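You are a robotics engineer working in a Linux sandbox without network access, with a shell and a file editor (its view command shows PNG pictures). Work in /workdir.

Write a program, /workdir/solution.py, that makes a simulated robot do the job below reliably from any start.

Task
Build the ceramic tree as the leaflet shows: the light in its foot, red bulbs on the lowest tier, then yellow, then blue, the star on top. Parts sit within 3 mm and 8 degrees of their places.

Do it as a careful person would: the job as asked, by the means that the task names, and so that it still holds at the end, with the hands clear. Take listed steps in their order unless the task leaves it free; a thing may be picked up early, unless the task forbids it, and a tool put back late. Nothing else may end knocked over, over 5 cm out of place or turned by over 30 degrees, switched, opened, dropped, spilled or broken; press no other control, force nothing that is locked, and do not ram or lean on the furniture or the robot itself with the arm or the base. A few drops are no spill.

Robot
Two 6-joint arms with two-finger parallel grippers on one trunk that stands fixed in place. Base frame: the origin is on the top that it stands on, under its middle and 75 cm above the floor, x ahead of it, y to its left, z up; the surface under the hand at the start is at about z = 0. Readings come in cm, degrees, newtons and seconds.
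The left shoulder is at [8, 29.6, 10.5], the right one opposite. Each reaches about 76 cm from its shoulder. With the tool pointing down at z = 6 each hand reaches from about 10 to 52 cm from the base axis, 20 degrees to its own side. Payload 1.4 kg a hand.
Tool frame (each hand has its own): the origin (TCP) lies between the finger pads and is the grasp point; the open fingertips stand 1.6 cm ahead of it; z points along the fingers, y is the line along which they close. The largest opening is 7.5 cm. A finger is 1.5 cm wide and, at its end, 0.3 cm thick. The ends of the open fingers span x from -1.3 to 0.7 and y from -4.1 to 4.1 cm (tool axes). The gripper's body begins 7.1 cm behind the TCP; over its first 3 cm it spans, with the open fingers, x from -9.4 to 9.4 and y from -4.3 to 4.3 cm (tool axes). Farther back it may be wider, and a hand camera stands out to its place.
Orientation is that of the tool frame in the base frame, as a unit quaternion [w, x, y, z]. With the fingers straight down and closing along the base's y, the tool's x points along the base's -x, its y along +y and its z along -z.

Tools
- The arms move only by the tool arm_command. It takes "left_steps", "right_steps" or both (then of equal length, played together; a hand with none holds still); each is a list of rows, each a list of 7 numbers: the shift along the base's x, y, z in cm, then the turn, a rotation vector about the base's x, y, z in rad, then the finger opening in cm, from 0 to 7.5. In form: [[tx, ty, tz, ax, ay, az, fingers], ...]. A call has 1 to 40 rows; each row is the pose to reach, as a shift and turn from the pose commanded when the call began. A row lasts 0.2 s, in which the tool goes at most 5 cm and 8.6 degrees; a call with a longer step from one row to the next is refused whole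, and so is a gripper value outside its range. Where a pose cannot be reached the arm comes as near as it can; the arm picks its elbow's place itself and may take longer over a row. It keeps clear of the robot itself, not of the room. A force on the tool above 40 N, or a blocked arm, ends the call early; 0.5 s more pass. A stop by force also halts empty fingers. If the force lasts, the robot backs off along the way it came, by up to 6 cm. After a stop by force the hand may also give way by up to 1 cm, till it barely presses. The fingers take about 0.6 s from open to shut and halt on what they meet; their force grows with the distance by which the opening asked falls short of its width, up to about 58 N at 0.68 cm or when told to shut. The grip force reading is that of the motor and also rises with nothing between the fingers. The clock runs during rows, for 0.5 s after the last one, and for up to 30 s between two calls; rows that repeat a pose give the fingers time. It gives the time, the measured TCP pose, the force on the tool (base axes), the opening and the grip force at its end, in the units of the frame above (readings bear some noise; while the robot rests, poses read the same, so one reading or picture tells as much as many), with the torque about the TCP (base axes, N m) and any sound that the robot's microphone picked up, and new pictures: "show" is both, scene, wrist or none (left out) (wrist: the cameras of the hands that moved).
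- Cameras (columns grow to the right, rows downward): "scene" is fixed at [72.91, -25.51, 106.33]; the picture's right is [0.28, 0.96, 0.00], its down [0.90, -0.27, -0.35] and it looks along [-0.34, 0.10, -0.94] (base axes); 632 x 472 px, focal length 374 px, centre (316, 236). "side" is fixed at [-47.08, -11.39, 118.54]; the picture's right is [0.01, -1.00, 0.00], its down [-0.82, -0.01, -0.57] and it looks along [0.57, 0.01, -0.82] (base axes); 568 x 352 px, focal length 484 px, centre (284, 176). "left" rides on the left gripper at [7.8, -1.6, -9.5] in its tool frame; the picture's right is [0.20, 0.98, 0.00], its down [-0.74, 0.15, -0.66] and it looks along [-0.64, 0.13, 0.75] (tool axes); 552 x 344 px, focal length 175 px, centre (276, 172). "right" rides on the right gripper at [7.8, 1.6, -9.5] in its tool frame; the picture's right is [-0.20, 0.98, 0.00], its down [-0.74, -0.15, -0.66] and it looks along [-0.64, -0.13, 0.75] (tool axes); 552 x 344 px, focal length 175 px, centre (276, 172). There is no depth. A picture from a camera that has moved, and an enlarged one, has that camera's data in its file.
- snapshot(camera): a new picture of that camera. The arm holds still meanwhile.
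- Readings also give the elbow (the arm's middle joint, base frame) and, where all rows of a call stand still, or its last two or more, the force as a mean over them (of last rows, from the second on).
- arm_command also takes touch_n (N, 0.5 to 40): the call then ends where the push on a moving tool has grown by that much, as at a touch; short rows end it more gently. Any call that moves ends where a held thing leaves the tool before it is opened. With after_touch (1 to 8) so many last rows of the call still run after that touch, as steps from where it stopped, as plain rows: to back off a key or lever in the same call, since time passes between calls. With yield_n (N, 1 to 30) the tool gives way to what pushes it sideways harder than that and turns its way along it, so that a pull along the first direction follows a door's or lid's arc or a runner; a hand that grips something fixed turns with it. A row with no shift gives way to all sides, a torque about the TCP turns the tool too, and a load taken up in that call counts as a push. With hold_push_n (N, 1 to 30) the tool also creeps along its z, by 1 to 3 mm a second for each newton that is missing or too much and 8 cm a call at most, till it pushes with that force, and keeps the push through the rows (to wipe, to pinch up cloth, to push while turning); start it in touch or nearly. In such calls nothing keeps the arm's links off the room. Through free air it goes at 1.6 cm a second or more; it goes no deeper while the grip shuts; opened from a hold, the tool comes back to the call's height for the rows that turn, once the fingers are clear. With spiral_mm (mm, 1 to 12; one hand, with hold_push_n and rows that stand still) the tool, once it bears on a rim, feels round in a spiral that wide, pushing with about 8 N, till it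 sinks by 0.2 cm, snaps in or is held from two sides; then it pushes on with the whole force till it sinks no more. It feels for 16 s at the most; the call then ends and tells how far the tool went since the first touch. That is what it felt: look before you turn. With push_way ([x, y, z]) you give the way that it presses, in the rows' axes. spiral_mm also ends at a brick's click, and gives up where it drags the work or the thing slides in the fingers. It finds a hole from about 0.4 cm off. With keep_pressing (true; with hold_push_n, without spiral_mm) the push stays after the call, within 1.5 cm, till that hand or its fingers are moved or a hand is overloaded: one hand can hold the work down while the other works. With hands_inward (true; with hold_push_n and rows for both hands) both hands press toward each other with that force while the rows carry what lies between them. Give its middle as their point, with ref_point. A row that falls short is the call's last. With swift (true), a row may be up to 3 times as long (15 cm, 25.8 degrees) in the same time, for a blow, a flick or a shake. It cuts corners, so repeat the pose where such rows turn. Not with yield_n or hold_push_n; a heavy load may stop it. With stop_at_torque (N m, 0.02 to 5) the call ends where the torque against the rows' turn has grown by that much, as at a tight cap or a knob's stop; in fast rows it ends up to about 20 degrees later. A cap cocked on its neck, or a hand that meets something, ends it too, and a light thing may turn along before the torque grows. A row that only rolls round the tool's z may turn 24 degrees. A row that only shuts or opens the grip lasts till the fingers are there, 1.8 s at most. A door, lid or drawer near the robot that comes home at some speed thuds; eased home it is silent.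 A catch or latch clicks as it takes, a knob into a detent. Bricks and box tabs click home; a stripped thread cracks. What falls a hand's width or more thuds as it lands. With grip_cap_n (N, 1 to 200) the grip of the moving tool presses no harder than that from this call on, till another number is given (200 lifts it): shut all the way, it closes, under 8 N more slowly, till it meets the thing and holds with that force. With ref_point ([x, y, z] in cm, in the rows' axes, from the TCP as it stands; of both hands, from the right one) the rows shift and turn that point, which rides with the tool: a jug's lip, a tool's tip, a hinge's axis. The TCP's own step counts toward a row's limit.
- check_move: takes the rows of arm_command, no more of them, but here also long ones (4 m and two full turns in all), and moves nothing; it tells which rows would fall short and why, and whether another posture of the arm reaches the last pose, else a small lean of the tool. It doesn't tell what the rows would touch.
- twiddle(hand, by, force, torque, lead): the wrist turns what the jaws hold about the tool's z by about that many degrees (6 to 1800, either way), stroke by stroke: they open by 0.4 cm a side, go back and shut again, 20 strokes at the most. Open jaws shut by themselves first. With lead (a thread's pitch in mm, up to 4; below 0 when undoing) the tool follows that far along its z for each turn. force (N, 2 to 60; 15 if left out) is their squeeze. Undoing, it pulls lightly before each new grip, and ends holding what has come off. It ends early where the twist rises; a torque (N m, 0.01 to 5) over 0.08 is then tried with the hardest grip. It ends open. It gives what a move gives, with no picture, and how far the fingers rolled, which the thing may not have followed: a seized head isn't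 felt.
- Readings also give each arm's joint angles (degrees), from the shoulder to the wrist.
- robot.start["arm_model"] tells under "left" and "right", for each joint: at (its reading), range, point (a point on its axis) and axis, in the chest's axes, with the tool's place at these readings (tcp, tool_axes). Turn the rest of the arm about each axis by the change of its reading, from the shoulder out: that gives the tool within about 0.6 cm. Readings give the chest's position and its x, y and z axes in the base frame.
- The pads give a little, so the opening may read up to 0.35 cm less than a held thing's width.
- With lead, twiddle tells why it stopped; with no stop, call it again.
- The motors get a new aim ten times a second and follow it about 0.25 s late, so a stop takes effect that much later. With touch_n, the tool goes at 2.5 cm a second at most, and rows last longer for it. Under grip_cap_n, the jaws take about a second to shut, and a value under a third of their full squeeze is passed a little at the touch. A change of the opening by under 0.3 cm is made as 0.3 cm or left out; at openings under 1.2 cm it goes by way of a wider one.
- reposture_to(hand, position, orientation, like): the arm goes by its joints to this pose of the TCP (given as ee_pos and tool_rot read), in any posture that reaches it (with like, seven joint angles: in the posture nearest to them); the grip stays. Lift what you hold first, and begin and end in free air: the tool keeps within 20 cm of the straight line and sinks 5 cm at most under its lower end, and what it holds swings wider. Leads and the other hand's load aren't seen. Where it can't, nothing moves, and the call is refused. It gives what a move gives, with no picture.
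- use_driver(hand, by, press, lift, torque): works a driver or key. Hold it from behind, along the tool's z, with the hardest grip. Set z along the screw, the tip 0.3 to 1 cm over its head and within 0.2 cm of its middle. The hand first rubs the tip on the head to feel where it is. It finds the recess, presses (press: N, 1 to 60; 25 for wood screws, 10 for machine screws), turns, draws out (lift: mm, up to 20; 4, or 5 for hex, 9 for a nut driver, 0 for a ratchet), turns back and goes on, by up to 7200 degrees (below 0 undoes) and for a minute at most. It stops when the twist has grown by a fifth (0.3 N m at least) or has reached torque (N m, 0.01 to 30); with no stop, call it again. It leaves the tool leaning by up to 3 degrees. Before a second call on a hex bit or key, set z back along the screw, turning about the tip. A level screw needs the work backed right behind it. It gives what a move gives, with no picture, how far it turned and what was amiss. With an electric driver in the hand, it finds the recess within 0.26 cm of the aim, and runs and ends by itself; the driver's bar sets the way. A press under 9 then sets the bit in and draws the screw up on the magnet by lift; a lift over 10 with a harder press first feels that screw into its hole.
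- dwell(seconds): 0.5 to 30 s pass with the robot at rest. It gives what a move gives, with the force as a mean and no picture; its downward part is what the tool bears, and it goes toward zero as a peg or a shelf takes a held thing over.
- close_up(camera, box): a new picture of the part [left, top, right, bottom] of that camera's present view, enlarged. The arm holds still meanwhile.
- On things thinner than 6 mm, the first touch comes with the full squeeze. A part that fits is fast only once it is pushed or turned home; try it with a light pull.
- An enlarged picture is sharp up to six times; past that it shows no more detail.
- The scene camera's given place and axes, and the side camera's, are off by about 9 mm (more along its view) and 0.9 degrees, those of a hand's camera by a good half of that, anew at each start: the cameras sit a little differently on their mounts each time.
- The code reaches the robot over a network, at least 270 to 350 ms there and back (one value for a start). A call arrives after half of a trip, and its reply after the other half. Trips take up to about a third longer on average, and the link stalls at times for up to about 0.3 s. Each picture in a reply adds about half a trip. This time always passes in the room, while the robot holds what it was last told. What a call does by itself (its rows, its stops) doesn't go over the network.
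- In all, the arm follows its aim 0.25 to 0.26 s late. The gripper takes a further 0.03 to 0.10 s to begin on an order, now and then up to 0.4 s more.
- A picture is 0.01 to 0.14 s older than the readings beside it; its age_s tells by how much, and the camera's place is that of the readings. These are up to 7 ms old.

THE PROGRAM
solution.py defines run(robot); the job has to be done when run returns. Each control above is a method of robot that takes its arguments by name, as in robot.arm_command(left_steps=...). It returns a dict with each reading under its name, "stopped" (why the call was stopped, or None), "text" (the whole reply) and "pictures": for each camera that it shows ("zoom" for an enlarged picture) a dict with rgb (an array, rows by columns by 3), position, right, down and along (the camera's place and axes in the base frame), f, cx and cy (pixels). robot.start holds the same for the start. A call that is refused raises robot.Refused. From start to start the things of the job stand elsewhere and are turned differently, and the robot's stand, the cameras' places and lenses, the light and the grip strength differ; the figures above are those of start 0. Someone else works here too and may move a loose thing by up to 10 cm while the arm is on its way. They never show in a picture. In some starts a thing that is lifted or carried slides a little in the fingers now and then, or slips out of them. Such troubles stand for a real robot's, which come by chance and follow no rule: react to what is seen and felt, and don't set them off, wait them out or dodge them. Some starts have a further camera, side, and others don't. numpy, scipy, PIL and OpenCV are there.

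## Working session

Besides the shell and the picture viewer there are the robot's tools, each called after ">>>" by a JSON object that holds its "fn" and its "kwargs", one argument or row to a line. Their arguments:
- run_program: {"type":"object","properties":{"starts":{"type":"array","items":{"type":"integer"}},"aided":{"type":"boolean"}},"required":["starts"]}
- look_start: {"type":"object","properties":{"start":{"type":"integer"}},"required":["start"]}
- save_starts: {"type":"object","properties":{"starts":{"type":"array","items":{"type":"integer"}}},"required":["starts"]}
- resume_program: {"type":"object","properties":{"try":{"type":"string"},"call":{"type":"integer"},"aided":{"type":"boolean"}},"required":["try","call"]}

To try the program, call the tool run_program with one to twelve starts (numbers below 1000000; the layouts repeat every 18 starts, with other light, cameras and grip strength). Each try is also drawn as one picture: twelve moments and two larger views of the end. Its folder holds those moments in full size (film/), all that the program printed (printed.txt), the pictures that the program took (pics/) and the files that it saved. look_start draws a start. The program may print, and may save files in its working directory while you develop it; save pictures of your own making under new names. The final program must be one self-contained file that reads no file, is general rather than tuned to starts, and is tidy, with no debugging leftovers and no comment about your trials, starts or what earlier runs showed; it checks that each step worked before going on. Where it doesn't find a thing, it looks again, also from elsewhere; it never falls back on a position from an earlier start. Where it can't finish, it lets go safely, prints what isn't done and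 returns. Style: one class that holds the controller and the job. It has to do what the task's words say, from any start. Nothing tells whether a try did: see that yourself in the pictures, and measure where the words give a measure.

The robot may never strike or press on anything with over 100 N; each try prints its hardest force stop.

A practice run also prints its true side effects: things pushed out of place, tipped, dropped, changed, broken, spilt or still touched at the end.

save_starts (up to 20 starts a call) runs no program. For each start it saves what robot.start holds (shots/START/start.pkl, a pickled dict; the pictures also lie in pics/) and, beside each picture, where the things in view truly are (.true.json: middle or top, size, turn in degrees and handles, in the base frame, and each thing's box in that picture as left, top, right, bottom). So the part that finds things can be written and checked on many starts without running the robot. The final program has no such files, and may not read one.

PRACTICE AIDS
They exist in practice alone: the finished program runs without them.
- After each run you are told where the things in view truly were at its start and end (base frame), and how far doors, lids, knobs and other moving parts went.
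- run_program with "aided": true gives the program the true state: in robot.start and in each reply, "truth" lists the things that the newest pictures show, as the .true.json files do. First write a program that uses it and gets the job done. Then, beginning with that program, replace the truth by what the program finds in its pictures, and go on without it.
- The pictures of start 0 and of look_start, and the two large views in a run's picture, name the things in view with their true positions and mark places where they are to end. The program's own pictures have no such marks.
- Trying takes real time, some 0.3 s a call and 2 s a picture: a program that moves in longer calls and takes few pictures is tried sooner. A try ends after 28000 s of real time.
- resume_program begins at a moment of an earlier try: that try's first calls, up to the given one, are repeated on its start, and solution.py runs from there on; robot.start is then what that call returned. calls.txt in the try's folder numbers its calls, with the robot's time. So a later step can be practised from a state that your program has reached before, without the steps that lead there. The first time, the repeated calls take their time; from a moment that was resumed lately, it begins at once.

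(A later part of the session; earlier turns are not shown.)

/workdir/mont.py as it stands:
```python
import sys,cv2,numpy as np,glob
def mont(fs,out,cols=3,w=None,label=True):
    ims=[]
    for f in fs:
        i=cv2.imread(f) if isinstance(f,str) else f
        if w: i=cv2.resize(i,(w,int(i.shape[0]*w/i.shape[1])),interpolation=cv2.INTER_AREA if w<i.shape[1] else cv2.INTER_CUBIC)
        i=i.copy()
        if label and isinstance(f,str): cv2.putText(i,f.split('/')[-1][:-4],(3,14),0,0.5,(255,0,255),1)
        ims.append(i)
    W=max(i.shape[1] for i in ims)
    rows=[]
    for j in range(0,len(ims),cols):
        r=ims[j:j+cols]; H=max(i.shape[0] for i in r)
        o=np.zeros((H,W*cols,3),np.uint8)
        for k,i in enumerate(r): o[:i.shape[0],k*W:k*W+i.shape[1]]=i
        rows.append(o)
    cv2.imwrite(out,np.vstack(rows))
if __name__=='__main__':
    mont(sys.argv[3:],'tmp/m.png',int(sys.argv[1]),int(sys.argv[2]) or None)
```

View /workdir/start0/pics/000_scene.png

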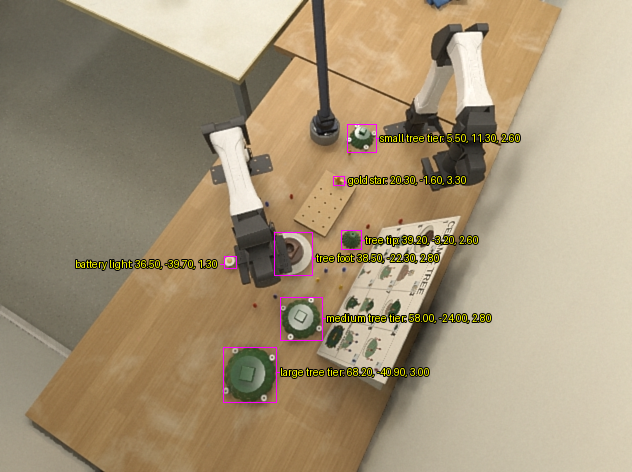

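```bash
cd /workdir; ls runs/015_start7 | head -50 | tr '\n' ' '; grep -n "MISHAP" runs/015_start7/dbg.txt | head -20; awk '$1>=318 && $1<=356' runs/015_start7/dbg.txt | cut -c1-230; cat dev/ov.py; cat dev/layouts.py
```

```text
calls.txt ck_107.pkl ck_1080.pkl ck_1174.pkl ck_1269.pkl ck_136.pkl ck_158.pkl ck_195.pkl ck_219.pkl ck_239.pkl ck_268.pkl ck_293.pkl ck_31.pkl ck_321.pkl ck_333.pkl ck_430.pkl ck_527.pkl ck_61.pkl ck_619.pkl ck_707.pkl ck_796.pkl ck_89.pkl ck_894.pkl ck_987.pkl dbg.txt film film.png pics printed.txt recs.pkl solution.py 380: 332   681 MISHAP the right arm was stopped: stopped in row 9 (right hand): the held thing left the tool; the commanded pose is now the measured one
470: 430   918 MISHAP no small tier is to be seen
559: 527  1153 MISHAP no small tier is to be seen
646: 619  1384 MISHAP no small tier is to be seen
730: 707  1552 MISHAP no small tier is to be seen
814: 796  1768 MISHAP no small tier is to be seen
904: 894  2015 MISHAP no small tier is to be seen
992: 987  2222 MISHAP no small tier is to be seen
1078:1080  2456 MISHAP no small tier is to be seen
1164:1174  2709 MISHAP no small tier is to be seen
1252:1269  2968 MISHAP no small tier is to be seen
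1340:1363  3255 MISHAP no small tier is to be seen
 318   652   pic right f564 !medium:0.61/1 !medium:0.41/2 yellow:1.00/0 large:0.97/1 !red:0.44/1 yellow:0.92/5 blue:0.88/0 blue:1.00/0 0.3s
 318   652   REL down [0.08 0.11 0.14] tilt [ 0.79 -0.26] yaw -0.3 sd [0.02 0.04 0.07] host [ 41.85 -18.81   8.38] ht 0.4
 319   656   release -> 1.76 [-0.02 -0.    0.03]
 320   658   slide [0.   0.   4.38] miss [ 0.22  0.   -0.21] F [ 0. -0. -0.] w 1.76
 321   659   pic right f699 yellow:1.00/1 large:0.97/2 medium:0.66/4 !red:0.18/0 yellow:0.75/3 blue:1.00/1 blue:0.91/1 0.2s
 321   659   REL released [-0.    0.04 -0.17] tilt [-1.91  1.63] yaw 0.0 sd [0.05 0.07 0.24] host [ 41.86 -18.81   8.38] ht 0.4
 321   659 PLAN small tier [16.9  9.1 -0. ] right tilt 30 cost 3.8 -> medium tier 0 [ 41.9 -18.8  12.4] 0.0s
 323   667   route right [16.9  8.7 11.4] [ 70.  14.  93.  49. -18. -34.] miss [-0.12 -0.07  0.09]
 324   668   pic right f174 small:0.87/5 blue:0.80/2 !light:0.27/0 0.1s
 325   670   slide [ 0.04  0.01 -4.4 ] miss [0.16 0.01 0.26] F [0. 0. 1.] w 3.68
 326   671   pic right f444 small:0.95/16 0.1s
 327   672   slide [-0.05 -0.1  -1.6 ] miss [-0.01 -0.07  0.12] F [-1.  0.  1.] w 3.68
 328   673   pic right f442 small:0.91/7 0.1s
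 329   675   grip -> 2.04 33.1
 330   677   slide [0. 0. 6.] miss [ 0.12 -0.21 -0.58] F [ 1.  2. -2.] w 2.04
 331   678   pic right f439 small:0.95/2 0.1s
 332   681    TEXT stopped in row 9 (right hand): the held thing left the tool; the commanded pose is now the measured one
 332   681 MISHAP the right arm was stopped: stopped in row 9 (right hand): the held thing left the tool; the commanded pose is now the measured one
 333   683   release -> 3.0 [-0.04 -0.05 -0.22]
 334   686   route right [ 25.3 -46.6  40.3] [-41. -25.  75.  66.  -0.  -0.] miss [-0.32 -0.14 -0.29]
 335   687   pic scene f871 board:1.00/4 large:0.85/0 foot:0.83/1 medium:0.65/0 yellow:0.70/0 yellow:0.70/0 !yellow:0.30/0 blue:0.73/0 !blue:0.58/0 blue:0.67/0 0.3s +blue[ 50.6 -30.6  -0. ] -blue[ 50.5 -30.7  -0. ]
 336   689   pic scene f868 board:1.00/4 large:0.89/0 foot:0.90/1 !medium:0.25/0 star:1.00/0 !blue:0.00/0 !yellow:0.60/0 blue:0.64/0 !small:0.45/1 blue:0.94/0 0.3s +blue[26.   4.8  0.6] -blue[25.5  5.3 -0. ]
 337   690   pic scene f871 board:1.00/4 large:0.94/0 foot:0.89/1 star:0.95/0 !yellow:0.60/0 blue:0.64/0 blue:0.94/0 0.2s
 338   692   pic scene f871 board:1.00/4 large:0.83/0 foot:0.86/1 medium:0.63/0 !yellow:0.60/0 !yellow:0.50/0 !yellow:0.30/0 blue:0.73/0 blue:0.67/0 0.3s
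 339   693   pic scene f871 board:1.00/4 large:0.91/0 foot:0.89/1 medium:0.67/0 star:0.95/0 yellow:0.70/0 !yellow:0.60/0 blue:0.64/0 blue:0.75/0 0.3s
 340   695   pic side f764 board:1.00/1 large:0.85/0 foot:0.90/0 !medium:0.54/0 !red:0.55/0 yellow:0.64/0 red:1.00/0 !yellow:0.55/0 blue:0.88/0 blue:0.90/0 blue:1.00/0 !small:0.22/0 0.4s
 341   696   pic side f764 board:1.00/1 foot:0.91/0 !medium:0.50/0 yellow:0.64/0 blue:1.00/0 0.4s
 342   697   pic side f764 board:1.00/1 large:0.88/0 foot:0.95/0 !medium:0.57/0 !red:0.55/0 yellow:0.73/0 red:1.00/0 !yellow:0.55/0 blue:0.88/0 blue:0.90/0 0.3s
 343   699   pic side f764 board:1.00/1 large:0.88/0 foot:0.95/0 !medium:0.46/0 red:0.64/0 yellow:0.64/0 red:0.91/0 !yellow:0.55/0 blue:0.88/0 blue:0.80/0 0.3s
 344   702   route right [28.8 -4.1 13.7] [ 49.   3. 100.  53.   1.   3.] miss [ 0.15  0.11 -0.49]
 345   703   pic right f174 board:1.00/4 large:0.68/1 foot:1.00/0 !medium:0.44/0 red:1.00/0 red:0.75/6 yellow:0.62/0 !yellow:0.18/0 blue:0.78/1 !medium:0.35/2 !light:0.30/0 0.4s
 346   706   route right [ 46.6 -35.1  14.3] [-6. 17. 81. 57.  4.  8.] miss [-0.07  0.08  0.08]
 347   707   pic right f174 medium:0.92/0 !yellow:0.62/3 !blue:0.54/0 blue:0.92/0 blue:0.69/0 0.2s +blue[ 46.5 -29.1  -0. ] -blue[ 46.4 -29.    0. ]
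 348   710   route right [ 25.8 -46.6  41. ] [-39. -25.  75.  64.   1.   1.] miss [ 0.09 -0.11  0.33]
 349   714   route left [ 26.1 -18.8  13.1] [-67.  34.  64.  45.   5.   7.] miss [-0.05 -0.19 -0.12]
 350   715   pic left f174 !large:0.51/1 foot:0.78/2 !medium:0.37/0 red:1.00/1 !red:0.20/0 yellow:0.67/0 yellow:0.65/1 !yellow:0.19/0 blue:0.80/1 0.2s
 351   717   route left [ 8.  -2.4 14.7] [-83.   1.  99.  60.  15.  34.] miss [ 0.06  0.09 -0.23]
 352   719   pic left f174 board:0.99/6 star:0.95/0 blue:0.90/0 0.2s
 353   722   route left [31.7 30.1 40.8] [ -0. -25.  75.  65.  -1.  -0.] miss [-0.    0.12  0.21]
 354   725   route right [19.4 -6.3 14.9] [ 60.  -1. 100.  70.  -1.  -1.] miss [ 0.03  0.01 -0.22]
 355   726   pic right f174 board:1.00/5 large:0.79/0 foot:0.87/1 !medium:0.38/0 star:0.78/0 !red:0.23/0 yellow:0.69/0 blue:0.76/0 blue:0.77/0 !small:0.32/0 0.3s
 356   730   route right [ 25.7 -46.3  40.7] [-39. -25.  75.  65.   2.   2.] miss [0.   0.18 0.03]
"""overlay: ov.py run cols width n..."""
import sys; sys.path.insert(0,'/workdir/dev'); sys.path.insert(0,'/workdir')
from tree import *
import pickle,glob,json,os
from mont import mont
def rundir(r):
    r,_,s=str(r).partition(':'); return glob.glob('/workdir/runs/%03d_start%s'%(int(r),s or '*'))[0]
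def load(r):
    d=rundir(r); R=pickle.load(open(d+'/recs.pkl','rb')); files=sorted(glob.glob(d+'/pics/*.png'),key=lambda f:(int(os.path.basename(f).split('_')[0]),f))
    files=[f for f in files if not os.path.basename(f).startswith('000')]
    files=files[len(files)-len(R):] if len(files)>len(R) else files
    for rec,f in zip(R,files): rec['file']=f
    return {rec['n']:rec for rec in R}
def picture(rec): return dict(rec['pic'],rgb=cv2.imread(rec['file'])[...,::-1].copy())
def draw(rec,S=2,plain=False):
    p=picture(rec); im=cv2.resize(p['rgb'][...,::-1],None,fx=S,fy=S,interpolation=cv2.INTER_CUBIC)
    for kind,slot,pose,ok,share,*_ in ([] if plain else rec['fits']):
        solids=MODELS[kind].solids if kind!='hand' else fingers(rec['arms'][rec['cam']=='right'][2])+GRIPPER
        for u in outline(p,pose,solids,[]).pixels: cv2.circle(im,tuple(int(v) for v in (u*S-.5)*16),16,(255,255,0) if ok else (255,0,255),-1,cv2.LINE_AA,4)
    cv2.putText(im,str(rec['n']),(4,26),0,1,(255,255,255),2); return im
if __name__=='__main__':
    R=load(sys.argv[1]); mont([draw(R[abs(int(n))],plain=int(n)<0) for n in sys.argv[4:]],'/workdir/tmp/m.png',int(sys.argv[2]),int(sys.argv[3]))
import json,glob,cv2,numpy as np
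def things(n):
    out={}
    for m in [k for k in glob.glob('/workdir/shots/*') if int(k.split('/')[-1])%18==n]:
        for f in glob.glob(m+'/pics/*.true.json'):
            for t in json.load(open(f))['things']:
                out[(t['name'],round(t['centre'][0]),round(t['centre'][1]))]=t
    return list(out.values())
if __name__=='__main__':
    S=3.3; ims=[]
    for n in range(18):
        im=np.full((330,400,3),235,np.uint8); px=lambda x,y:(int(200-y*S*1.),int(290-x*S))
        for y in (30,-30): cv2.circle(im,px(6,y),10,(0,0,0),-1); cv2.circle(im,px(6,y),int(50*S),(190,190,190),1)
        cv2.circle(im,px(0,0),14,(90,90,90),-1)
        T=things(n)
        for t in T:
            nm=t['name']; c=(0,0,255) if 'red' in nm else (0,190,230) if 'yellow' in nm else (255,0,0) if 'blue' in nm else (30,60,120) if 'foot' in nm else (255,0,255) if 'light' in nm else (0,128,255) if 'star' in nm else (0,130,0)
            r=max(2,int(max(t['size'][:2])/2*S)) if 'bulb' not in nm else 2
            cv2.circle(im,px(*t['centre'][:2]),r,c,-1)
            if 'bulb' in nm and t['tilt']>5: cv2.circle(im,px(*t['centre'][:2]),6,c,1)
            if 'star' in nm:
                a=np.radians(t['yaw']+90); d=np.array([np.cos(a),np.sin(a)])*18
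                cv2.line(im,px(*(np.array(t['centre'][:2])-d)),px(*(np.array(t['centre'][:2])+d)),c,1)
        cv2.putText(im,'%d (%d)'%(n,len(T)),(3,15),0,.5,(0,0,0),1); cv2.rectangle(im,(0,0),(399,329),(0,0,0)); ims.append(im)
    ims+= [np.zeros_like(ims[0])]*2
    cv2.imwrite('/workdir/tmp/lay.png',np.vstack([np.hstack(ims[i:i+5]) for i in range(0,20,5)]))
```

```bash
cd /workdir; export OMP_NUM_THREADS=1; python3 dev/ov.py 15:7 2 1500 -336 -345 -352 -355; python3 dev/layouts.py
```

```text
(no output)
```

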